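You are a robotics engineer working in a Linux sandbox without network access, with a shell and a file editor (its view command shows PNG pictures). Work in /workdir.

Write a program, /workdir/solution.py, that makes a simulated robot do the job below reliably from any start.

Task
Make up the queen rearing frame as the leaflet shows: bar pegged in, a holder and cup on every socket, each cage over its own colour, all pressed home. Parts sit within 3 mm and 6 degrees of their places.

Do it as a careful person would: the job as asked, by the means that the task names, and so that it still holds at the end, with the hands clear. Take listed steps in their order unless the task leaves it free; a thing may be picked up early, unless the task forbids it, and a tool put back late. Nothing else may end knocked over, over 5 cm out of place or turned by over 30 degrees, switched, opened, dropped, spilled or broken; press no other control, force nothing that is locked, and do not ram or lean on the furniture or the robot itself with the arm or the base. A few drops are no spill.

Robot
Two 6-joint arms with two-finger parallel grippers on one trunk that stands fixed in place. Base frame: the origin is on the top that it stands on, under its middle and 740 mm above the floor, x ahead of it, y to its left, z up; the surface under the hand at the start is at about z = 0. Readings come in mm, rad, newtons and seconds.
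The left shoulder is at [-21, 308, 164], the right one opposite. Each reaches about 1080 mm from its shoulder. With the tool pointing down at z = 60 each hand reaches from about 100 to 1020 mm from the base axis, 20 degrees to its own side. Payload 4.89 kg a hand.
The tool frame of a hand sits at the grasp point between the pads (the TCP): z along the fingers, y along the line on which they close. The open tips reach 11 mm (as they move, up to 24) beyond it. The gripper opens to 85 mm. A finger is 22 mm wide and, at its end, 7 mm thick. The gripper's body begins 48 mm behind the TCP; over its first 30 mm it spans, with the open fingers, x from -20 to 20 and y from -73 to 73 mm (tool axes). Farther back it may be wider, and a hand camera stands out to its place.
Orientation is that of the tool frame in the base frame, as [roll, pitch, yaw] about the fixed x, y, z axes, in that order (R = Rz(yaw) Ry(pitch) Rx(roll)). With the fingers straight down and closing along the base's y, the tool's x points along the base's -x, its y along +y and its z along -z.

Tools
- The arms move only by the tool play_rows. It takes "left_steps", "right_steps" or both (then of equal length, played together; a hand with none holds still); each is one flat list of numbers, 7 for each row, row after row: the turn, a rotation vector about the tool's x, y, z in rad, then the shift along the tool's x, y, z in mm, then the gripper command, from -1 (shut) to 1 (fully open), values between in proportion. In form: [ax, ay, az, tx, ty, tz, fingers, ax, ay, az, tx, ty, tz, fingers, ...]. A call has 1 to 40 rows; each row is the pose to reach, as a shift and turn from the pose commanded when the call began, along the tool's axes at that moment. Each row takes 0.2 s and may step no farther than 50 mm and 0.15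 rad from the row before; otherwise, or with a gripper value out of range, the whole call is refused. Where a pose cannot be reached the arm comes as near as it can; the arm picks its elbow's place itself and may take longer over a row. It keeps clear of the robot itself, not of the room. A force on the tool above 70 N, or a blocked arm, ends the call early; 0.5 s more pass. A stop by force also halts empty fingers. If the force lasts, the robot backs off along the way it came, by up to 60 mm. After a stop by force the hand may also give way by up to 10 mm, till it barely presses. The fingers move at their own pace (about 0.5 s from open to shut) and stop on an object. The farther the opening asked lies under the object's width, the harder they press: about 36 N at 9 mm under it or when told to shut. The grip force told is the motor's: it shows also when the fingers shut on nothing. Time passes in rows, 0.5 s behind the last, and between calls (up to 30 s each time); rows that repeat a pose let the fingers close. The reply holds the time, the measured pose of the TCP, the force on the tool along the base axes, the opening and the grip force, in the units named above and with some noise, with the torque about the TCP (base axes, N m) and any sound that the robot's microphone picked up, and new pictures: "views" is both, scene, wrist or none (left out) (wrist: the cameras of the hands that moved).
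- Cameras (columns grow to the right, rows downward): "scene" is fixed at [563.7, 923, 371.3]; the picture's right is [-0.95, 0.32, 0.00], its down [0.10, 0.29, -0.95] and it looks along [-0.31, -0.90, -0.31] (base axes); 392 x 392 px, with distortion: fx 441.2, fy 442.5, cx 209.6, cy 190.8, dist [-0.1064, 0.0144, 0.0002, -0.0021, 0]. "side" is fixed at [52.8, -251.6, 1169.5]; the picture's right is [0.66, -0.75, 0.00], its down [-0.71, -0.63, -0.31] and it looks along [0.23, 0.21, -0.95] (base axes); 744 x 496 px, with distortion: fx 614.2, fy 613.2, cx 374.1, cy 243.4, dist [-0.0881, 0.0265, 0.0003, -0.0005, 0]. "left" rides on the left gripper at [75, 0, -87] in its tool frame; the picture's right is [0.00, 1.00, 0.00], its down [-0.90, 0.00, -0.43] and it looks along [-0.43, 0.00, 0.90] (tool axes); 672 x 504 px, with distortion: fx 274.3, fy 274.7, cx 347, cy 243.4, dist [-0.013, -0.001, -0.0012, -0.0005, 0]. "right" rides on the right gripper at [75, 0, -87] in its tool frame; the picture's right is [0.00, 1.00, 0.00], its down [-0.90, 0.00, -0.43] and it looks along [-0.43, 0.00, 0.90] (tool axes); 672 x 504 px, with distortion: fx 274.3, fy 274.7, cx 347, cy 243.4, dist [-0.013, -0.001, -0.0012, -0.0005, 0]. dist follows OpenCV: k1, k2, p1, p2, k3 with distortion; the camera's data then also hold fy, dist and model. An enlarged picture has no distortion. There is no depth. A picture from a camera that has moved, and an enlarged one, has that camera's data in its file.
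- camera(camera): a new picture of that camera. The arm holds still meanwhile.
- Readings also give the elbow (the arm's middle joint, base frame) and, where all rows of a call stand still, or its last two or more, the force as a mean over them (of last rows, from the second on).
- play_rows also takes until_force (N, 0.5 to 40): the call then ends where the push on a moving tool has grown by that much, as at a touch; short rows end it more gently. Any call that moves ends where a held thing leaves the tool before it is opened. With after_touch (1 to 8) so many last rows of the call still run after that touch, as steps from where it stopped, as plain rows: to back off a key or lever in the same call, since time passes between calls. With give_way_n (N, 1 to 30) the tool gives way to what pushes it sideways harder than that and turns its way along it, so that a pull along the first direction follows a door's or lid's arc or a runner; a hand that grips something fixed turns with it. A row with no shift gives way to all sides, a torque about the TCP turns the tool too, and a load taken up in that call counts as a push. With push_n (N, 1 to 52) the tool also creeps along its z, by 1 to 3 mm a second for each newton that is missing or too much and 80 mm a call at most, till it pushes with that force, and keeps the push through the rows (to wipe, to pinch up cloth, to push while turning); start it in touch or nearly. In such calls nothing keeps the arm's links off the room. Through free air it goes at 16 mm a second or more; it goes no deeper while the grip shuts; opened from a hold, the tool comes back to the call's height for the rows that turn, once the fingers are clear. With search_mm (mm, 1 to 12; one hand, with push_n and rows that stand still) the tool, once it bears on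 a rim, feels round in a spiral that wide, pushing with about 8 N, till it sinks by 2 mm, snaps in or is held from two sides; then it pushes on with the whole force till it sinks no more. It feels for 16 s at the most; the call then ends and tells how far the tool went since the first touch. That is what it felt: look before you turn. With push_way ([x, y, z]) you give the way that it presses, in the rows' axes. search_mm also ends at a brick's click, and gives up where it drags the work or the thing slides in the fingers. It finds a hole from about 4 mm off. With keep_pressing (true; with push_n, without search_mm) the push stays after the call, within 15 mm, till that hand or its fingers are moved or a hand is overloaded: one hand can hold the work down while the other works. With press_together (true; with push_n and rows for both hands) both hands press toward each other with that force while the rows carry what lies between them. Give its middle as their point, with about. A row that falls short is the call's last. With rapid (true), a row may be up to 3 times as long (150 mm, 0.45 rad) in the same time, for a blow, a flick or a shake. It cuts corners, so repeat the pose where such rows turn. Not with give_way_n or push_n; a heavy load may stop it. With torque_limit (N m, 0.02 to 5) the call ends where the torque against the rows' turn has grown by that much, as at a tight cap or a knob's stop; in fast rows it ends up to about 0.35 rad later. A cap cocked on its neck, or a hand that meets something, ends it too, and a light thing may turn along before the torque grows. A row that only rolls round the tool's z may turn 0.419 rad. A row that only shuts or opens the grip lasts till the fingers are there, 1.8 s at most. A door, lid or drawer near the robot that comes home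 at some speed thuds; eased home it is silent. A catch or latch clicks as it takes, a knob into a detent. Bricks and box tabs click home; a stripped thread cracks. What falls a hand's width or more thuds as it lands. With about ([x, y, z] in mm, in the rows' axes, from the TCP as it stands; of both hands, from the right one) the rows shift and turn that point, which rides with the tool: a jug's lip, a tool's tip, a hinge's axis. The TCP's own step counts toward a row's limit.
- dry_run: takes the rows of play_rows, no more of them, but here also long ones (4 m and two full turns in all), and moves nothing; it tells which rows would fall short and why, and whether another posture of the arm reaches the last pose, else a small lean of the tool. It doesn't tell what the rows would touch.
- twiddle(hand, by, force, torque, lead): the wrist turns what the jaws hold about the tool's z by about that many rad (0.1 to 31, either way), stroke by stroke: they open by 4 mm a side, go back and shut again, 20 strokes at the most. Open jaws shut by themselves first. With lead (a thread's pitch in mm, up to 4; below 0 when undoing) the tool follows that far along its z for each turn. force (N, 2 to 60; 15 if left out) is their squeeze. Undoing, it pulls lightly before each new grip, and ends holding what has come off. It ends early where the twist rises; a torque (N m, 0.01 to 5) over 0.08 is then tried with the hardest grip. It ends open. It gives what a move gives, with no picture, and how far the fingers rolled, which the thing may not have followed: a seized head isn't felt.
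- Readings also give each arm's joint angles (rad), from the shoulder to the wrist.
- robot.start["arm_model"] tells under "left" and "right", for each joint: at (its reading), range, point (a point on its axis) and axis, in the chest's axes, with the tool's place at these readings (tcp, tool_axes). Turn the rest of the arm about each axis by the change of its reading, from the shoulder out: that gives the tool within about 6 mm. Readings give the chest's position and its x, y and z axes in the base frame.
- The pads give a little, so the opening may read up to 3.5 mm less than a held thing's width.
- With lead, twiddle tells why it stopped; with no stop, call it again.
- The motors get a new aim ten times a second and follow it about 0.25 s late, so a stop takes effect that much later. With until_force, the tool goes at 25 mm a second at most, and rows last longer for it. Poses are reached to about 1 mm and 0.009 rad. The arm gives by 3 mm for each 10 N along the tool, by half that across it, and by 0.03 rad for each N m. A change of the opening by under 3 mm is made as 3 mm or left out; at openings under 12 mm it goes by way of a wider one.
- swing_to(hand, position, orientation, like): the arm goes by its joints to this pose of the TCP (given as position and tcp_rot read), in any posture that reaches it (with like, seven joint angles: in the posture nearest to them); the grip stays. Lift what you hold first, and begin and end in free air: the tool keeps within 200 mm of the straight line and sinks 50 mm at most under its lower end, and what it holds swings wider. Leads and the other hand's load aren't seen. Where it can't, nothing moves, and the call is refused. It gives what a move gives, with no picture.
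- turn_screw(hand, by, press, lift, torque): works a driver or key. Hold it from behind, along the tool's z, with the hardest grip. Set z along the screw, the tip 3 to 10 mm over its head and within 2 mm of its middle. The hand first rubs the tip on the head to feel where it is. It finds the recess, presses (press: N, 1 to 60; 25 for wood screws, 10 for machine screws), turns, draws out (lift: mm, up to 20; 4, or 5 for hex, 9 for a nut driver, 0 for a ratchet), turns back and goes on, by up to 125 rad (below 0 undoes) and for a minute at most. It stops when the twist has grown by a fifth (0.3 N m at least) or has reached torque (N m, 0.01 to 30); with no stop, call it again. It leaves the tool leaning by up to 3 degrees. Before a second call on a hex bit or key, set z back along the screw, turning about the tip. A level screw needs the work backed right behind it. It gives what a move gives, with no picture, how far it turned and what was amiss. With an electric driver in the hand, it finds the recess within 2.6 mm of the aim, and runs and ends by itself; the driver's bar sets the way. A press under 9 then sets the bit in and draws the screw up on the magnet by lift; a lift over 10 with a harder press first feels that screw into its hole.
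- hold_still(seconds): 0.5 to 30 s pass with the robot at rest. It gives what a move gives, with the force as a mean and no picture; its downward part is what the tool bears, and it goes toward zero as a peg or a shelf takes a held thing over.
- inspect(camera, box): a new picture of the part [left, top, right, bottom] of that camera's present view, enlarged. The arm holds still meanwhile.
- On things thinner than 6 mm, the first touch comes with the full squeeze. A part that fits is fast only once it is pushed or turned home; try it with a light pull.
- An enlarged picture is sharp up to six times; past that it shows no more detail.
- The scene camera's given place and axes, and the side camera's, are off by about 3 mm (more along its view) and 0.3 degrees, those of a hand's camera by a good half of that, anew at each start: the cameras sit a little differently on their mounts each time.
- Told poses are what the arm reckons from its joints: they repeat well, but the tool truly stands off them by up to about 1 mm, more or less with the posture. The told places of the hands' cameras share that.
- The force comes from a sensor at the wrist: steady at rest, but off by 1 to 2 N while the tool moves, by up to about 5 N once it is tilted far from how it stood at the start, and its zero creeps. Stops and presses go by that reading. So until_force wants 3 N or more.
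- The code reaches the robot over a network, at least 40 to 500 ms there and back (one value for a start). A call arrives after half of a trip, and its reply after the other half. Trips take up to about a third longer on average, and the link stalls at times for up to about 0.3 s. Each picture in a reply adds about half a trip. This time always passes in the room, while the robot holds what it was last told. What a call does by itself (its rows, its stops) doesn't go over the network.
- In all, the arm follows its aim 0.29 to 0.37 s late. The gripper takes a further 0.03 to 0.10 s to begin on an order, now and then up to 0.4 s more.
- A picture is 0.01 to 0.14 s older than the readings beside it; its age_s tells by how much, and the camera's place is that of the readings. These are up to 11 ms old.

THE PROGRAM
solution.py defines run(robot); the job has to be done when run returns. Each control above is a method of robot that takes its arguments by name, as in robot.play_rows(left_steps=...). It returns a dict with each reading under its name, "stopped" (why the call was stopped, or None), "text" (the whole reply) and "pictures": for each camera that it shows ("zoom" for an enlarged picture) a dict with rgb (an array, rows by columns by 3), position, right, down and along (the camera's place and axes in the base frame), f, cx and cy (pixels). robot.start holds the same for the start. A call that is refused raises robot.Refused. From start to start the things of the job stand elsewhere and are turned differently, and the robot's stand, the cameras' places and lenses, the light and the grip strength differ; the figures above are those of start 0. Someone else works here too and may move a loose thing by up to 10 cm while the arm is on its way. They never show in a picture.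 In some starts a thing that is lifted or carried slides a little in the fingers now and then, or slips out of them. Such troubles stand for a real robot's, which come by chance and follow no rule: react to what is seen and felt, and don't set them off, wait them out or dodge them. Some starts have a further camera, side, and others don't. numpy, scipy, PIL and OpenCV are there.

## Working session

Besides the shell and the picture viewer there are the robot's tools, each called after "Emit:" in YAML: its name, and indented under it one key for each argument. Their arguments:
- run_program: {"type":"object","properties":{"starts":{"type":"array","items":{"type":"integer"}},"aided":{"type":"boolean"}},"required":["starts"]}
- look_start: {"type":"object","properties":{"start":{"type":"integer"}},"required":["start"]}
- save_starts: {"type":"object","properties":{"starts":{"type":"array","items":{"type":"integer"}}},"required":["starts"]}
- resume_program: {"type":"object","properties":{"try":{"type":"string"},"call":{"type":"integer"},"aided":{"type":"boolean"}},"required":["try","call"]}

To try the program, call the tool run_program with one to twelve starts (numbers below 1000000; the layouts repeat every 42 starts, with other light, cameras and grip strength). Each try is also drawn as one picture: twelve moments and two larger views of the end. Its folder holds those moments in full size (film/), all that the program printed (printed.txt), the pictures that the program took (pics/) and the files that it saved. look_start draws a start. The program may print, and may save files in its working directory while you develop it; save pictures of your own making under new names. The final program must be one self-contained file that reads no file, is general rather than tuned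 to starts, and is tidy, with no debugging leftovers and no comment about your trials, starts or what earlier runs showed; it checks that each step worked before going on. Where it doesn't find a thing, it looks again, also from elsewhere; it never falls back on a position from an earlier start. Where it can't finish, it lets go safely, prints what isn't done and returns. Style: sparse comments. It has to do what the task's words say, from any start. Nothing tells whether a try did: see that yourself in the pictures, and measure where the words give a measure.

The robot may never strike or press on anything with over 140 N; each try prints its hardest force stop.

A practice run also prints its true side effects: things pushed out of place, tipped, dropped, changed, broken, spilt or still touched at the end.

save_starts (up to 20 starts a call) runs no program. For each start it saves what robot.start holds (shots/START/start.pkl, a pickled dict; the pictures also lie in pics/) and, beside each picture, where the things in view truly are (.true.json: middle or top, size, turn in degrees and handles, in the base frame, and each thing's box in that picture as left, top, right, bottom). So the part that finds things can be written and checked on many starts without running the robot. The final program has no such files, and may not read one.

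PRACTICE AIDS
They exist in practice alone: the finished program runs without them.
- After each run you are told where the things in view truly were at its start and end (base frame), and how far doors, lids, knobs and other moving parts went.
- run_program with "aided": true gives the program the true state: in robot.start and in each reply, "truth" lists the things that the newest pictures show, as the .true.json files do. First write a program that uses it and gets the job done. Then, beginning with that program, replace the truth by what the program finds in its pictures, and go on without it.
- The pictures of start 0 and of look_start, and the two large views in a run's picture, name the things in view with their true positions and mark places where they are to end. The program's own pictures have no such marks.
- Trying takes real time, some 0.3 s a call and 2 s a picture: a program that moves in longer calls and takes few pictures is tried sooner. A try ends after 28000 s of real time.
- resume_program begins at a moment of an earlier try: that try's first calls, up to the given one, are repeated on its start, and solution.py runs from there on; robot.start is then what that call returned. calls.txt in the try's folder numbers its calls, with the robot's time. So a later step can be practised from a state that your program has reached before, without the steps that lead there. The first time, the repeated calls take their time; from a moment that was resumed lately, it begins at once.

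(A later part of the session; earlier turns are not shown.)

```bash
cd /workdir && cat build.sh && wc -l src/*.py dev/*.py && ls runs | tail -20
```

```text
#!/bin/bash
# build.sh dev|final
cd /workdir
python3 - "$1" <<'PY'
import glob,re,sys
s="\n\n\n".join(open(f).read().strip("\n") for f in sorted(glob.glob('src/*.py')))+"\n"
if sys.argv[1]=='dev': s+=open('dev/log.py').read()+"".join(open(f).read() for f in sys.argv[2:])
else:
    s="".join(l for l in s.splitlines(True) if not re.match(r'\s*(log|keep)\(',l))
open('solution.py','w').write(s); compile(s,'solution.py','exec')
PY
    93 src/10_geometry.py
   224 src/20_shapes.py
   138 src/30_vision.py
   107 src/35_chart.py
   155 src/40_kinematics.py
   233 src/45_scene.py
    84 src/47_closeup.py
   238 src/50_hand.py
   210 src/55_plan.py
   189 src/60_sight.py
   327 src/70_job.py
    60 dev/base0.py
    29 dev/e1.py
    25 dev/e10.py
    23 dev/e2.py
    37 dev/e3.py
    24 dev/e4.py
    15 dev/e5.py
    15 dev/e6.py
    28 dev/e7.py
    20 dev/e8.py
    55 dev/e9.py
    76 dev/ecommon.py
    84 dev/lib.py
    28 dev/log.py
    11 dev/mont.py
     9 dev/rec.py
    20 dev/rect.py
     3 dev/resume.py
     4 dev/show.py
     9 dev/spy.py
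  2573 total
018_start12
018_start15
018_start2
018_start25
018_start31
018_start37
018_start38
018_start8
019_start2
020_start0
021_start0
021_start12
021_start15
021_start31
021_start33
021_start38
022_start0
023_start0
024_start0
025_start0
```

```bash
cd /workdir && cat src/00*.py src/10_geometry.py src/20_shapes.py
```

```text
"""Makes up the queen rearing frame: bar, pegs, holders, cups and cages, in the leaflet's order.

Lengths are in mm and angles in rad. A pose is a 4 x 4 matrix in the base frame.
"""
import functools
import heapq
import itertools

import cv2
import numpy as np
from scipy import ndimage, optimize
from scipy.spatial.transform import Rotation

X, Y, Z = np.eye(3)
norm = np.linalg.norm


def vec(*values):
    return np.array(values, float)


def unit(v):
    return v / max(norm(v), 1e-12)


def heading(angle):
    return vec(np.cos(angle), np.sin(angle), 0)


def bearing(v):
    return np.arctan2(v[1], v[0])


def wrap(angle):
    return (angle + np.pi) % (2 * np.pi) - np.pi


def between(a, b):
    return np.arccos(np.clip(unit(a) @ unit(b), -1, 1))


def turn(rotvec):
    return cv2.Rodrigues(np.asarray(rotvec, float))[0]


def rotvec(matrix):
    return Rotation.from_matrix(matrix[:3, :3]).as_rotvec()


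def pose(place=(0, 0, 0), axes=np.eye(3)):
    T = np.eye(4)
    T[:3, :3], T[:3, 3] = axes, place
    return T


def inverse(T):
    return pose(-T[:3, :3].T @ T[:3, 3], T[:3, :3].T)


def carry(T, points):
    return np.asarray(points, float) @ T[:3, :3].T + T[:3, 3]


def shifted(T, by):
    return pose(T[:3, 3] + by, T[:3, :3])


def turned(T, by, about):
    R = turn(by)
    return pose(about + R @ (T[:3, 3] - about), R @ T[:3, :3])


def axes_along(z, y_hint):
    z = unit(z)
    x = np.cross(y_hint, z)
    x = unit(x if norm(x) > 1e-6 else np.cross(np.roll(z, 1) * (1, -1, 2), z))
    return np.column_stack([x, np.cross(z, x), z])


def swing(a, b):
    """The least turn that takes direction a to direction b."""
    return unit(np.cross(a, b)) * between(a, b)


def blend(A, B, share):
    step = rotvec(B[:3, :3] @ A[:3, :3].T)
    return pose(A[:3, 3] + share * (B[:3, 3] - A[:3, 3]), turn(step * share) @ A[:3, :3])


def apart(A, B):
    return norm(A[:3, 3] - B[:3, 3]), norm(rotvec(A[:3, :3].T @ B[:3, :3]))


class Shape:
    """A rigid thing in its own frame: the edges that a camera sees, and the convex pieces that hide them."""

    def __init__(self, pitch):
        self.pitch = pitch
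        self.points, self.tangents = np.zeros((0, 3)), np.zeros((0, 3))
        self.cones, self.pieces, self.hulls, self.boxes, self.barrels = [], [], [], [], []

    def _add(self, points, tangents):
        self.points = np.vstack([self.points, points])
        self.tangents = np.vstack([self.tangents, np.broadcast_to(tangents, points.shape)])

    def line(self, a, b):
        a, b = vec(*a), vec(*b)
        n = max(2, int(norm(b - a) / self.pitch))
        self._add(a + np.outer((np.arange(n) + 0.7) / (n + 0.4), b - a), unit(b - a))

    def circle(self, centre, radius, u=X, v=Y, pitch=None):
        t = np.linspace(0, 2 * np.pi, max(16, int(7 * radius / (pitch or self.pitch))), endpoint=False)[:, None]
        self._add(vec(*centre) + radius * (np.cos(t) * u + np.sin(t) * v), np.cos(t) * v - np.sin(t) * u)

    def box(self, a, b, edges=False):
        low, high = np.minimum(a, b).astype(float), np.maximum(a, b).astype(float)
        corners = np.array(list(itertools.product(*zip(low, high))))
        self.boxes.append((low, high))
        self.hulls.append(corners)
        self.pieces.append(np.column_stack([np.vstack([np.eye(3), -np.eye(3)]), np.r_[high, -low] - 0.1]))
        if edges:
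            for p, q in itertools.combinations(corners, 2):
                if np.count_nonzero(p - q) == 1:
                    self.line(p, q)

    def lathe(self, profile, at=(0, 0), outlined=True):
        """A convex solid round z, from (z, radius) pairs."""
        t = np.linspace(0, 2 * np.pi, 16, endpoint=False)
        ring, at = np.column_stack([np.cos(t), np.sin(t), 0 * t]), vec(*at, 0)
        planes = [[0, 0, -1, -profile[0][0] - 0.05], [0, 0, 1, profile[-1][0] - 0.05]]
        for (z0, r0), (z1, r1) in zip(profile, profile[1:]):
            slope = (r1 - r0) / (z1 - z0)
            planes += list(np.column_stack([ring - slope * Z, ring @ at + 0.975 * r0 - 0.05 - slope * z0]))
            if outlined and z1 - z0 > 2.5:
                self.cones.append((at, z0, r0, z1, r1))
        self.pieces.append(np.array(planes))
        self.barrels.append((max(r for _, r in profile), profile[0][0], profile[-1][0], at[:2]))
        self.hulls.append(np.vstack([at + r * ring + z * Z for z, r in profile]))

    def mount(self, other, at, edges=True):
        """Adds another shape, shifted to a place."""
        at = vec(*at)
        self.pieces += [np.column_stack([p[:, :3], p[:, 3] + p[:, :3] @ at]) for p in other.pieces]
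        self.hulls += [hull + at for hull in other.hulls]
        if edges:
            self._add(other.points + at, other.tangents)
            self.cones += [(c + at * (1, 1, 0), z0 + at[2], r0, z1 + at[2], r1) for c, z0, r0, z1, r1 in other.cones]

    def hides(self, points, eye):
        hidden = np.zeros(len(points), bool)
        for planes in self.pieces:
            room = planes[:, 3] - points @ planes[:, :3].T
            rate = (eye - points) @ planes[:, :3].T
            t = room / np.where(np.abs(rate) < 1e-9, 1e-9, rate)
            enter = np.where(rate <= -1e-9, t, 0).max(1).clip(0)
            hidden |= enter < np.where(rate > -1e-9, t, 1).min(1).clip(None, 1)
        return hidden

    def edges(self, eye):
        """The points of the creases and outlines that show from eye, and their tangents."""
        points, tangents = [self.points], [self.tangents]
        for at, z0, r0, z1, r1 in self.cones:
            d = eye - at
            reach = (r0 + (r1 - r0) * (d[2] - z0) / (z1 - z0)) / max(np.hypot(d[0], d[1]), 1e-6)
            if abs(reach) < 0.9:
                n = max(2, int((z1 - z0) / self.pitch))
                share = ((np.arange(n) + 0.5) / n)[:, None]
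                for side in (-1, 1):
                    out = heading(bearing(d) + side * np.arccos(reach))
                    a, b = at + r0 * out + z0 * Z, at + r1 * out + z1 * Z
                    points.append(a + share * (b - a))
                    tangents.append(np.tile(unit(b - a), (n, 1)))
        points, tangents = np.vstack(points), np.vstack(tangents)
        seen = ~self.hides(points, eye)
        return points[seen], tangents[seen]


# The frame's x runs to its narrow slot and the pegs enter from -y. The bar's x runs to its tongue.
# A small part's origin is the end that goes in first, and its z points back from there.
COLOURS = ("blue", "green", "red", "yellow", "white")
SOCKETS = (88.0, 44.0, 0.0, -44.0, -88.0)
POST_IN, POST_OUT, FRAME_END, FRAME_HALF, POST_TOP = 112.0, 132.5, 137.0, 18.5, 82.0
SLOT_FLOOR, RAIL_TOP, HOLE_X, HOLE_Z = 50.0, 25.8, 122.0, 66.6
SLOTS = (1, 6.5), (-1, 10.5)
SOCKET_TOP = 22.0

# The bench is the table with its two mats and the leaflet. Its origin lies midway between the mats.
TABLE = (-426, -600), (365, 600)
MATS, MAT_HALF, MAT_TOP = (305, -305), (145, 140), 8.0
FIXTURES = [(x, y + step, radius, top) for step in range(-100, 101, 50)
            for x, y, radius, top in ((-90, 305, 12.5, 14), (-60, -305, 12, 14), (50, -305, 7.2, 18))]
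PEG_RESTS = (265, 345)
LEAFLET = pose((160, 0, 2), turn(-np.pi / 3 * Y))


def make_bench(mats):
    s = Shape(5.0)
    for y in mats:
        s.box((-MAT_HALF[0], y - MAT_HALF[1], 0), (MAT_HALF[0], y + MAT_HALF[1], MAT_TOP), edges=True)
    for x, y, radius, top in FIXTURES:
        s.circle((x, y, top), radius, pitch=1.5)
    return s


def make_leaflet():
    s = Shape(5.0)
    s.box((-2, -212, -8), (308, 212, 1))
    return s


def make_frame():
    s = Shape(2.0)
    s.box((-FRAME_END, -FRAME_HALF, 12), (FRAME_END, FRAME_HALF, RAIL_TOP))
    for end, slot in SLOTS:
        inner, outer, wall = end * POST_IN, end * POST_OUT, end * FRAME_END
        s.box((end * 85, -60, 0), (end * 125, 60, 12))
        s.box((inner, -FRAME_HALF, RAIL_TOP), (outer, FRAME_HALF, SLOT_FLOOR))
        s.box((outer, -FRAME_HALF, RAIL_TOP), (wall, FRAME_HALF, 78))
        s.line((wall, -FRAME_HALF, 78), (wall, FRAME_HALF, 78))
        for side in (1, -1):
            y = side * FRAME_HALF
            s.box((inner, side * slot, SLOT_FLOOR), (outer, y, POST_TOP))
            s.line((inner, y, POST_TOP), (outer, y, POST_TOP))
            s.line((inner, y, RAIL_TOP), (inner, y, POST_TOP))
            s.line((wall, y, 12), (wall, y, 78))
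            s.line((outer, y, 78), (wall, y, 78))
            s.line((0, y, RAIL_TOP), (inner, y, RAIL_TOP))
            s.line((0, y, 12), (wall, y, 12))
            s.circle((end * HOLE_X, y, HOLE_Z), 3.6, X, Z)
            for x in (inner, outer):
                s.line((x, side * (slot + 3), POST_TOP), (x, y, POST_TOP))
    return s


def make_slots():
    s = make_frame()
    s.points, s.tangents = np.zeros((0, 3)), np.zeros((0, 3))
    for (end, slot), side in itertools.product(SLOTS, (1, -1)):
        inner, outer = end * POST_IN, end * POST_OUT
        s.line((inner, side * (slot + 3), POST_TOP), (outer, side * (slot + 3), POST_TOP))
        s.line((inner, side * slot, SLOT_FLOOR), (inner, side * slot, 74))
        s.line((inner, side * (slot + 3), POST_TOP), (inner, side * slot, 74))
    return s


def make_bar():
    s = Shape(1.6)
    s.box((-132, -10, 0), (109, 10, 12))
    s.box((109, -6, 0), (132, 6, 12))
    for z in (0, 12):
        s.line((-132, -10, z), (-132, 10, z))
        s.line((132, -6, z), (132, 6, z))
        for side in (1, -1):
            s.line((109, 6 * side, z), (132, 6 * side, z))
            s.line((109, 6 * side, z), (109, 10 * side, z))
            s.line((-132, 10 * side, z), (-106, 10 * side, z))
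    for side in (1, -1):
        s.line((-105, 10 * side, 0), (109, 10 * side, 0))
    for x in SOCKETS:
        s.box((x - 12, -10, 12), (x + 12, 10, 15))
        s.lathe([(15, 8.1), (SOCKET_TOP, 8.1)], (x, 0), outlined=False)
        s.circle((x, 0, SOCKET_TOP), 8.1)
        s.circle((x, 0, SOCKET_TOP), 6.2)
        for side in (1, -1):
            s.line((x + 17 * side, -10, 12), (x + 17 * side, 10, 12))
            s.line((x + 12 * side, -10, 15), (x + 12 * side, 10, 15))
            s.line((x - 12, 10 * side, 15), (x + 12, 10 * side, 15))
            s.line((x + 12 * side, 10, 12), (x + 22 * side, 10, 12))
            s.line((x + 12 * side, -10, 12), (x + 22 * side, -10, 12))
            for y in (-10, 10):
                s.line((x + 17 * side, y, 0), (x + 17 * side, y, 12))
    return s


def make_peg():
    s = Shape(1.0)
    s.box((-7, -7, 41), (7, 7, 59), edges=True)
    s.lathe([(0, 1.5), (5, 3), (41, 3)])
    s.circle((0, 0, 0), 1.5)
    return s


def make_holder():
    s = Shape(0.8)
    s.lathe([(0, 4.0), (1.5, 5.0), (6.8, 5.0)])
    s.lathe([(6.8, 8.0), (19.8, 8.0), (21, 7.15)])
    for z, r in ((0, 4.0), (6.8, 8.0), (21, 7.15), (21, 5.15)):
        s.circle((0, 0, z), r)
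    return s


def make_cup():
    s = Shape(0.7)
    s.lathe([(0, 3.0), (1.4, 4.0), (7, 4.0)])
    s.lathe([(7, 5.8), (17.1, 5.8)])
    for z, r in ((0, 3.0), (7, 5.8), (17.1, 5.8), (17.1, 4.5)):
        s.circle((0, 0, z), r)
    return s


def make_cage():
    s = Shape(1.2)
    s.lathe([(0, 11.75), (11.1, 11.75)])
    s.lathe([(11.1, 11.5), (59.9, 11.5)])
    s.lathe([(59.9, 11.75), (66.5, 11.75), (68, 10.7)])
    for z, r in ((0, 11.75), (0, 9.8), (68, 10.7)):
        s.circle((0, 0, z), r)
    for z in (11.1, 59.9):
        s.circle((0, 0, z), 11.75, pitch=0.6)
    return s


BENCH, STUDS, BOARD = make_bench(MATS), make_bench(()), make_leaflet()
FRAME, SLOT_EDGES, BAR = make_frame(), make_slots(), make_bar()
SHAPES = {"frame": FRAME, "bar": BAR, "peg": make_peg(), "holder": make_holder(), "cup": make_cup(), "cage": make_cage()}

cat: 'src/00*.py': No such file or directory
```

```bash
cd /workdir && cat src/30_vision.py src/35_chart.py src/40_kinematics.py
```

```text
class View:
    """One picture with its camera. tool is the hand's pose then, and mount corrects the camera's place on it."""

    def __init__(self, picture, tool=np.eye(4), mount=np.eye(4), blinds=(), robot=()):
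        self.f, self.centre = picture["f"], vec(picture["cx"], picture["cy"])
        self.rgb, self.tool, self.blinds, self.robot = picture["rgb"], tool, list(blinds), robot
        if "dist" in picture:
            ideal = np.array([[self.f, 0, self.centre[0]], [0, self.f, self.centre[1]], [0, 0, 1]])
            lens = ideal.copy()
            lens[1, 1] = picture.get("fy", self.f)
            self.rgb = cv2.undistort(self.rgb, lens, np.array(picture["dist"], float), None, ideal)
        self.told = pose(picture["position"], axes_along(picture["along"], picture["down"]))
        self.size = vec(self.rgb.shape[1], self.rgb.shape[0])
        self.remount(mount)

    def tones(self):
        return cv2.GaussianBlur((self.rgb.astype("f4") / 255) ** 0.6, (0, 0), 0.9)

    def remount(self, mount):
        self.camera = self.tool @ mount @ inverse(self.tool) @ self.told
        self.eye, self.axes = self.camera[:3, 3], self.camera[:3, :3]

    def project(self, points):
        local = (points - self.eye) @ self.axes
        depth = np.maximum(local[..., 2], 1.0)
        return self.centre + self.f * local[..., :2] / depth[..., None], depth

    def on_level(self, pixel, z):
        ray = self.axes @ vec(*(np.asarray(pixel) - self.centre) / self.f, 1)
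        return self.eye + ray * (z - self.eye[2]) / ray[2]

    def shows(self, points, margin=3):
        pixels, depth = self.project(points)
        seen = (depth > 20) & (pixels > margin).all(1) & (pixels < self.size - 1 - margin).all(1)
        for shape, T in self.blinds:
            back = inverse(T)
            seen[seen] = ~shape.hides(carry(back, points[seen]), carry(back, self.eye))
        return seen

    def edges(self, shape, T):
        points, tangents = shape.edges(carry(inverse(T), self.eye))
        points, tangents = carry(T, points), tangents @ T[:3, :3].T
        seen = self.shows(points)
        points, tangents = points[seen], tangents[seen]
        pixels, depth = self.project(points)
        along = self.project(points + 0.1 * tangents)[0] - pixels
        length = norm(along, axis=1)
        keep = length * depth > 0.025 * self.f
        along = along[keep] / length[keep, None]
        return points[keep], pixels[keep], along[:, ::-1] * (1, -1), depth[keep]

    def nearest_edges(self, pixels, normals, reach):
        """For each pixel, the way along its normal to the likeliest edge, and that edge's strength (0 to 1)."""
        steps = np.arange(-np.ceil(2 * reach) - 2, np.ceil(2 * reach) + 3)
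        grid = pixels[:, None] + steps[:, None] * normals[:, None]
        profile = 0
        for aside in (-2, 0, 2):
            at = (grid + aside * normals[:, None, ::-1] * (1, -1)).astype("f4")
            profile = profile + cv2.remap(self.tones, at, None, cv2.INTER_LINEAR, borderMode=cv2.BORDER_REPLICATE)
        slope = norm(profile[:, 2:] - profile[:, :-2], axis=2) / 3
        left, middle, right = slope[:, :-2], slope[:, 1:-1], slope[:, 2:]
        offsets = steps[2:-2] + 0.5 * (left - right) / np.minimum(left - 2 * middle + right, -1e-6)
        strength = np.where((middle >= left) & (middle > right), middle ** 2 / (middle ** 2 + 0.05 ** 2), 0)
        best = np.arange(len(pixels)), (strength * np.exp(-0.5 * (steps[2:-2] / reach) ** 2)).argmax(1)
        return np.where(strength[best] > 0, offsets[best], 0), strength[best]


def edge_terms(shape, T, view, reach):
    """Edge points, how a shift of each moves it across its edge (px per mm), the offsets (px) and their weights."""
    points, pixels, normals, depth = view.edges(shape, T)
    if not len(points):
        return points, points, np.zeros(0), np.zeros(0)
    offsets, strength = view.nearest_edges(pixels, normals, reach)
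    inward = -((pixels - view.centre) * normals).sum(1)
    gains = np.column_stack([view.f * normals, inward]) @ view.axes.T / depth[:, None]
    return points, gains, offsets, strength / (1 + (offsets / (0.6 * reach)) ** 2) ** 2


def fit_edges(shape, T, views, slack, start=2.0, prior=None, pivot=None):
    """Moves pose T until the shape's edges lie on those of the pictures.

    slack holds the moves to allow, one per row: a shift and a turn about pivot, each as large as is likely.
    start is how far off the edges may be at first (mm). Gives the pose and the share of edges that were found.
    """
    prior = T if prior is None else prior
    pivot = shape.points.mean(0) if pivot is None else pivot
    to_moves = np.linalg.pinv(slack.T)
    for reach in np.r_[np.geomspace(start, min(start, 0.2), 7), 0.15, 0.15]:
        centre = carry(T, pivot)
        gone = to_moves @ np.r_[centre - carry(prior, pivot), rotvec(T[:3, :3] @ prior[:3, :3].T)]
        H, g = np.eye(len(slack)), -gone
        for view in views:
            scale = view.f / norm(centre - view.eye)
            points, gains, offsets, weights = edge_terms(shape, T, view, max(1.5, reach * scale))
            J = np.hstack([gains, np.cross(points - centre, gains)]) @ slack.T
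            weights = weights / max(2.0, 0.7 * reach * scale) ** 2
            H, g = H + J.T @ (weights[:, None] * J), g + J.T @ (weights * offsets)
        move = np.linalg.solve(H, g) @ slack
        T = shifted(turned(T, move[3:], centre), move[:3])
    return T, edge_share(shape, T, views)


def edge_share(shape, T, views):
    found = []
    for view in views:
        _, pixels, normals, depth = view.edges(shape, T)
        if len(pixels):
            offsets, strength = view.nearest_edges(pixels, normals, 2.0)
            found.append(strength * np.exp(-0.5 * (offsets / np.maximum(1.2, 0.17 * view.f / depth)) ** 2))
    return np.concatenate(found).mean() if sum(map(len, found)) > 25 else 0.0


def slack_of(shifts, turns):
    return np.array([np.r_[v, 0, 0, 0] for v in shifts] + [np.r_[0, 0, 0, v] for v in turns])


def calibrate(shape, T, views, mount):
    """Finds a hand camera's true place on its hand, from pictures of a thing that stands level on the table."""
    stiffness = 1 / np.r_[20, 20, 0.3, 0.002, 0.002, 0.1, 1.5, 1.5, 2.5, [0.003] * 3] ** 2
    for reach in np.r_[np.geomspace(5, 0.3, 12), 0.3]:
        for view in views:
            view.remount(mount)
        gone = np.r_[0, 0, T[2, 3], swing(Z, T[:3, 2]), mount[:3, 3], rotvec(mount)]
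        H, g = np.diag(stiffness), -stiffness * gone
        for view in views:
            scale = view.f / norm(T[:3, 3] - view.eye)
            points, gains, offsets, weights = edge_terms(shape, T, view, max(1.5, reach * scale))
            R, hand = view.tool[:3, :3], view.tool[:3, 3]
            J = np.hstack([gains, np.cross(points - T[:3, 3], gains), -gains @ R, -np.cross(points - hand, gains) @ R])
            weights = weights * 30 / max(weights.sum(), 30) / max(2.0, 0.4 * reach * scale) ** 2
            H, g = H + J.T @ (weights[:, None] * J), g + J.T @ (weights * offsets)
        move = np.linalg.solve(H, g)
        T = shifted(turned(T, move[3:6], T[:3, 3]), move[:3])
        mount = pose(move[6:9], turn(move[9:])) @ mount
    return (T, mount), edge_share(shape, T, views)


class Chart:
    """A level grid over the table, seen from above; rows run along x and columns along y."""

    def __init__(self, low, high, cell):
        self.low, self.cell = vec(*low), cell
        self.shape = tuple(((vec(*high) - self.low) / cell).astype(int) + 1)

    def place(self, index, z=0.0):
        return vec(*(self.low + self.cell * vec(*index)), z)

    def offsets(self, origin):
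        """The cells' x as a column and their y as a row, measured from origin."""
        x, y = (np.float32(self.low[i] - origin[i]) + self.cell * np.arange(self.shape[i], dtype="f4") for i in (0, 1))
        return x[:, None], y[None]

    def footprint(self, hulls):
        mask = np.zeros(self.shape, "u1")
        for hull in hulls:
            cv2.fillConvexPoly(mask, cv2.convexHull(((hull[:, 1::-1] - self.low[::-1]) * 8 / self.cell).astype("i4")), 1, shift=3)
        return mask > 0

    def warp(self, view, image, z):
        lens = np.array([[view.f, 0, view.centre[0]], [0, view.f, view.centre[1]], [0, 0, 1]])
        H = lens @ view.axes.T @ np.column_stack([self.cell * Y, self.cell * X, vec(*self.low, z) - view.eye])
        blur = 0.4 * self.cell * view.f / max(view.eye[2] - z, 50)
        image = cv2.GaussianBlur(image, (0, 0), blur) if blur > 0.6 else image
        warped = cv2.warpPerspective(image, H, self.shape[::-1], flags=cv2.INTER_LINEAR | cv2.WARP_INVERSE_MAP)
        x, y = self.offsets(view.eye)
        warped[x * view.axes[0, 2] + y * view.axes[1, 2] + (z - view.eye[2]) * view.axes[2, 2] < 20] = 0
        return warped

    def weight(self, view, mask, z):
        """How much a picture counts in each cell: most where it looks straight down, and nothing outside the mask."""
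        x, y = self.offsets(view.eye)
        steep = 1 / (1 + (x * x + y * y) / float(view.eye[2] - z) ** 2)
        return steep ** 7 * float(view.f / view.eye[2]) ** 2 * (self.warp(view, mask.astype("f4"), z) > 0.98)

    def match(self, layers, marks, yaws, count=1):
        """The level poses at which marks (layer, weight, x, y) gather the highest score."""
        pad = int(max(np.hypot(x, y) for _, _, x, y in marks) / self.cell) + 1
        padded = {k: np.pad(cv2.GaussianBlur(layers[k], (0, 0), 1.0), pad) for k in {mark[0] for mark in marks}}
        found = []
        for yaw in yaws:
            R, score = turn(yaw * Z), np.zeros(self.shape, "f4")
            for layer, weight, x, y in marks:
                i, j = pad + np.rint(R[:2, :2] @ (x, y) / self.cell).astype(int)
                score += weight * padded[layer][i:i + self.shape[0], j:j + self.shape[1]]
            found.append((score.max(), pose(self.place(np.unravel_index(score.argmax(), self.shape)), R)))
        return [T for _, T in sorted(found, key=lambda f: -f[0])[:count]]


def outline(view, hulls, grow=0):
    """The pixels that these convex bodies cover."""
    mask = np.zeros(view.rgb.shape[:2], "u1")
    for hull in hulls:
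        depth = (hull - view.eye) @ view.axes[:, 2] - 5
        front, back = depth > 0, depth <= 0
        share = (depth[front, None] / (depth[front, None] - depth[back]))[..., None]
        cut = hull[front, None] + share * (hull[back] - hull[front, None])
        pixels = view.project(np.vstack([hull[front], cut.reshape(-1, 3)]))[0]
        if len(pixels) > 2:
            cv2.fillConvexPoly(mask, cv2.convexHull((pixels * 8).astype("i4")), 1, shift=3)
    return cv2.dilate(mask, np.ones((2 * grow + 1,) * 2)) > 0


def hulls_of(shape, T):
    return [carry(T, hull) for hull in shape.hulls]


def best_of(fits):
    return max(fits, key=lambda fit: fit[1])


def ramp(value, low, high):
    return np.clip((value - low) / (high - low), 0, 1)


def blended(layers, weights):
    return sum(layer * weight for layer, weight in zip(layers, weights)) / (sum(weights) + 1e-12)


def tints(rgb, seen, level, cell):
    """How well each cell matches each colour, judged against the grey of the table and the mats round it."""
    rgb = rgb.astype("f4") + 2
    ground = (rgb / level[..., None])[seen][::5]
    for _ in range(2):
        grey = np.median(ground, 0)
        off = np.ptp(ground / grey, axis=1) / (ground / grey).max(1)
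        ground = ground[off <= max(0.15, np.percentile(off, 30))]
    hue, saturation, value = cv2.split(cv2.cvtColor(rgb / grey, cv2.COLOR_RGB2HSV))
    hue = (hue + 60) % 360 - 60
    step = max(1, round(4 / cell))
    shade, known = (100 * value / level)[::step, ::step], seen[::step, ::step].astype("f4")
    filled = cv2.GaussianBlur(shade * known, (0, 0), 8) / (cv2.GaussianBlur(known, (0, 0), 8) + 1e-9)
    usual = cv2.medianBlur(np.where(known, shade, filled).clip(1, 255).astype("u1"), 21)
    contrast = value * 100 / cv2.resize(usual, value.shape[::-1])

    def band(low, high, least):
        return ramp(hue, low - 3, low + 3) * ramp(-hue, -high - 3, 3 - high) * ramp(saturation, least - 0.06, least + 0.06)

    lit = ramp(value, 0.08, 0.2)
    pale = ramp(contrast, 1.15, 1.4) * ramp(-saturation, -0.6, -0.5)
    layers = {"blue": band(205, 255, 0.42) * lit, "green": band(80, 165, 0.33) * lit, "red": band(-25, 9, 0.42) * lit,
              "orange": band(8, 34, 0.36) * lit, "yellow": band(38, 68, 0.5) * lit, "white": pale,
              "cream": np.maximum(pale, band(27, 62, 0.22) * ramp(-saturation, -0.7, -0.6) * ramp(value, 0.4, 0.6)),
              "bright": np.log(contrast).clip(-0.5, 0.5)}
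    return {name: layer * seen for name, layer in layers.items()}
DOWN = np.diag([-1.0, 1.0, -1.0])
MIRROR = np.diag([1.0, -1.0, 1.0, 1.0])
UPPER_ARM, FOREARM, WRIST_ASIDE, WRIST_AHEAD, WRIST_TO_TCP = 425.0, 392.2, 134.0, 100.0, 242.0
JOINTS = [0, 1, 3, 4, 5, 6]


def tip_reach(width):
    return 24.0 - 57.15 + np.sqrt(57.15 ** 2 - (width / 2 - 5.3) ** 2)


def grid(xs, ys, zs, radius):
    return np.array([(*p, radius) for p in itertools.product(xs, ys, zs)], float)


def rod(a, b, radius, pitch=25.0):
    n = int(norm(np.subtract(b, a)) / pitch) + 2
    return np.column_stack([np.linspace(a, b, n), np.full(n, radius)])


@functools.lru_cache(200)
def finger_balls(width):
    """Points on both fingers in the tool frame, each with the room that it needs."""
    y, tip = width / 2, tip_reach(width)
    across = np.linspace(-11, 11, 7)
    finger = np.vstack([
        grid(across, (y, y + 3.5, y + 7), (tip,), 0),
        grid(across[::2], (y, y + 7), tip - vec(3.5, 7, 11, 15, 20, 26, 32, 38), 0),
        grid((-7.5, 0, 7.5), (y + 13,), tip - vec(7, 13, 20, 28, 36), 0.5),
        grid((-9, 9), (y + 8, y + 17, y + 26), (tip - 48,), 9),
        *[rod((x, y + 26, tip - 50), (x, 57 + y / 7, -74 - y / 4), 10, 12) for x in (-8, 8)]])
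    return np.vstack([finger, finger * (1, -1, 1, 1)])


BODY_BALLS = np.vstack([
    grid((0,), (-24, 0, 24), (-66, -86), 25),
    grid((-24, 24), (-14, 14), (-108,), 18), grid((0,), (-24, 24), (-108,), 22),
    rod((0, 0, -130), (0, 0, -255), 46),
    grid((-47,), (-8, 8), (-91, -104, -118), 16),
    grid((80,), (-5, 5), (-103,), 26), rod((45, 0, -120), (65, 0, -110), 14, 10)])


def hand_shape(width):
    """What of a hand can hide things from its own camera."""
    s, y, tip = Shape(1.0), width / 2, tip_reach(width)
    s.box((-19, -44, -100), (19, 44, -45))
    for side in (1, -1):
        s.box((-11.5, side * (y - 0.2), tip - 39), (11.5, side * (y + 8), tip + 0.5))
        s.box((-9, side * y, tip - 39), (9, side * (y + 14), tip - 6))
        s.box((-17, side * (y + 1), tip - 56), (17, side * (y + 34), tip - 38))
        s.box((-20.5, side * min(y + 1, 4), -95), (20.5, side * 76, tip - 52))
    return s


class Limb:
    """An arm's geometry. The right arm is worked out as the left one's mirror image."""

    def __init__(self, model, chest):
        foot = vec(*model["point"][0]) + chest
        self.mirror = np.eye(4) if foot[1] > 0 else MIRROR
        self.shoulder = carry(self.mirror, foot)
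        self.low, self.high = np.array(model["range"])[JOINTS].T

    def within_limits(self, q, margin=0.06):
        return bool((q > self.low + margin).all() and (q < self.high - margin).all())

    def _chain(self, q):
        ahead = heading(-q[0])
        side, pitch = vec(-ahead[1], ahead[0], 0), q[1] + q[2] - q[3]
        elbow = self.shoulder + UPPER_ARM * (np.sin(q[1]) * ahead + np.cos(q[1]) * Z)
        wrist = elbow + FOREARM * (np.sin(q[1] + q[2]) * ahead + np.cos(q[1] + q[2]) * Z)
        return side, elbow, wrist, np.cos(pitch) * ahead - np.sin(pitch) * Z, pitch

    def tool(self, q):
        side, _, wrist, link, pitch = self._chain(q)
        R = turn(-q[0] * Z) @ turn(pitch * Y) @ turn((q[4] - np.pi / 2) * X) @ turn(q[5] * Z) @ DOWN
        return self.mirror @ pose(wrist - WRIST_ASIDE * side + WRIST_AHEAD * link + WRIST_TO_TCP * R[:, 2], R) @ self.mirror

    def joints(self, T):
        """The elbow-up posture for a tool pose, or None."""
        T = self.mirror @ T @ self.mirror
        d = T[:3, 3] - WRIST_TO_TCP * T[:3, 2] - self.shoulder
        out = np.hypot(d[0], d[1])
        if out < WRIST_ASIDE + 30:
            return None
        azimuth = bearing(d) + np.arcsin(WRIST_ASIDE / out)
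        M = turn(-azimuth * Z) @ T[:3, :3] @ DOWN
        lean, pitch = np.arcsin(np.clip(-M[1, 2], -1, 1)), np.arctan2(M[0, 2], M[2, 2])
        r, z = np.sqrt(out ** 2 - WRIST_ASIDE ** 2) - WRIST_AHEAD * np.cos(pitch), d[2] + WRIST_AHEAD * np.sin(pitch)
        bend = (r * r + z * z - UPPER_ARM ** 2 - FOREARM ** 2) / (2 * UPPER_ARM * FOREARM)
        if not -1 < bend < 0.96 or abs(lean) > 1.2 or r < 20:
            return None
        elbow = np.arccos(bend)
        lift = np.arctan2(r, z) - np.arctan2(FOREARM * np.sin(elbow), UPPER_ARM + FOREARM * np.cos(elbow))
        q = vec(-azimuth, lift, elbow, lift + elbow - pitch, lean + np.pi / 2, np.arctan2(M[1, 0], M[1, 1]))
        return q if self.within_limits(q) else None

    def balls(self, q):
        """Balls that cover the shoulder with the upper arm, the forearm, and the wrist."""
        side, elbow, wrist, link, _ = self._chain(q)
        hub, cross = self.shoulder, wrist - WRIST_ASIDE * side
        parts = ([rod(hub * (1, 1, 0), hub * (1, 1, 0.1), 77), rod(hub * (1, 1, 0.3), hub + 10 * Z, 63),
                  rod(hub, hub - 155 * side, 64), rod(hub - 138 * side, elbow - 138 * side, 52, 35),
                  rod(elbow - 155 * side, elbow, 64)],
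                 [rod(elbow - 7 * side, wrist - 7 * side, 44, 35)],
                 [rod(wrist + 12 * side, cross, 46), rod(cross - 20 * link, cross + WRIST_AHEAD * link, 46)])
        return [np.vstack(p) @ self.mirror for p in parts]


def placed(T, balls):
    return np.column_stack([carry(T, balls[:, :3]), balls[:, 3]])


def gap(a, b):
    return (norm(a[:, None, :3] - b[:, :3], axis=2) - a[:, 3:] - b[:, 3]).min()


class Obstacles:
    """Boxes and cylinders, each given as its pose, its half sizes and whether it is round about its z."""

    def __init__(self, solids):
        self.centres = np.array([T[:3, 3] for T, _, _ in solids])
        self.axes = np.array([T[:3, :3] for T, _, _ in solids])
        self.halves = np.array([half for _, half, _ in solids], float)
        self.round = np.array([is_round for _, _, is_round in solids])

    def distances(self, points, which):
        local = np.abs((points - self.centres[which, None]) @ self.axes[which])
        is_round, halves = self.round[which], self.halves[which, None]
        local[is_round, :, 0] = np.hypot(local[is_round, :, 0], local[is_round, :, 1])
        local -= halves
        local[is_round, :, 1] = -1e3
        return norm(local.clip(0), axis=2) + local.max(2).clip(None, 0)

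    def rooms(self, balls, shifts, enough):
        """The room left round the balls at each of these shifts."""
        points = (balls[:, :3] + shifts[:, None]).reshape(-1, 3)
        middle = (points.min(0) + points.max(0)) / 2
        span = norm(points - middle, axis=1).max() + balls[:, 3].max()
        near = np.flatnonzero(self.distances(middle[None], np.arange(len(self.round)))[:, 0] < span + enough)
        if not len(near):
            return np.full(len(shifts), enough)
        return (self.distances(points, near).min(0).reshape(len(shifts), -1) - balls[:, 3]).min(1).clip(None, enough)

    def room(self, balls, enough=30.0):
        return self.rooms(balls, np.zeros((1, 3)), enough)[0]


def block(T, low, high):
    return T @ pose(np.add(low, high) / 2), np.subtract(high, low) / 2, False


def drum(T, radius, z0, z1, at=(0, 0)):
    return T @ pose((*at, (z0 + z1) / 2)), vec(radius, radius, (z1 - z0) / 2), True
```

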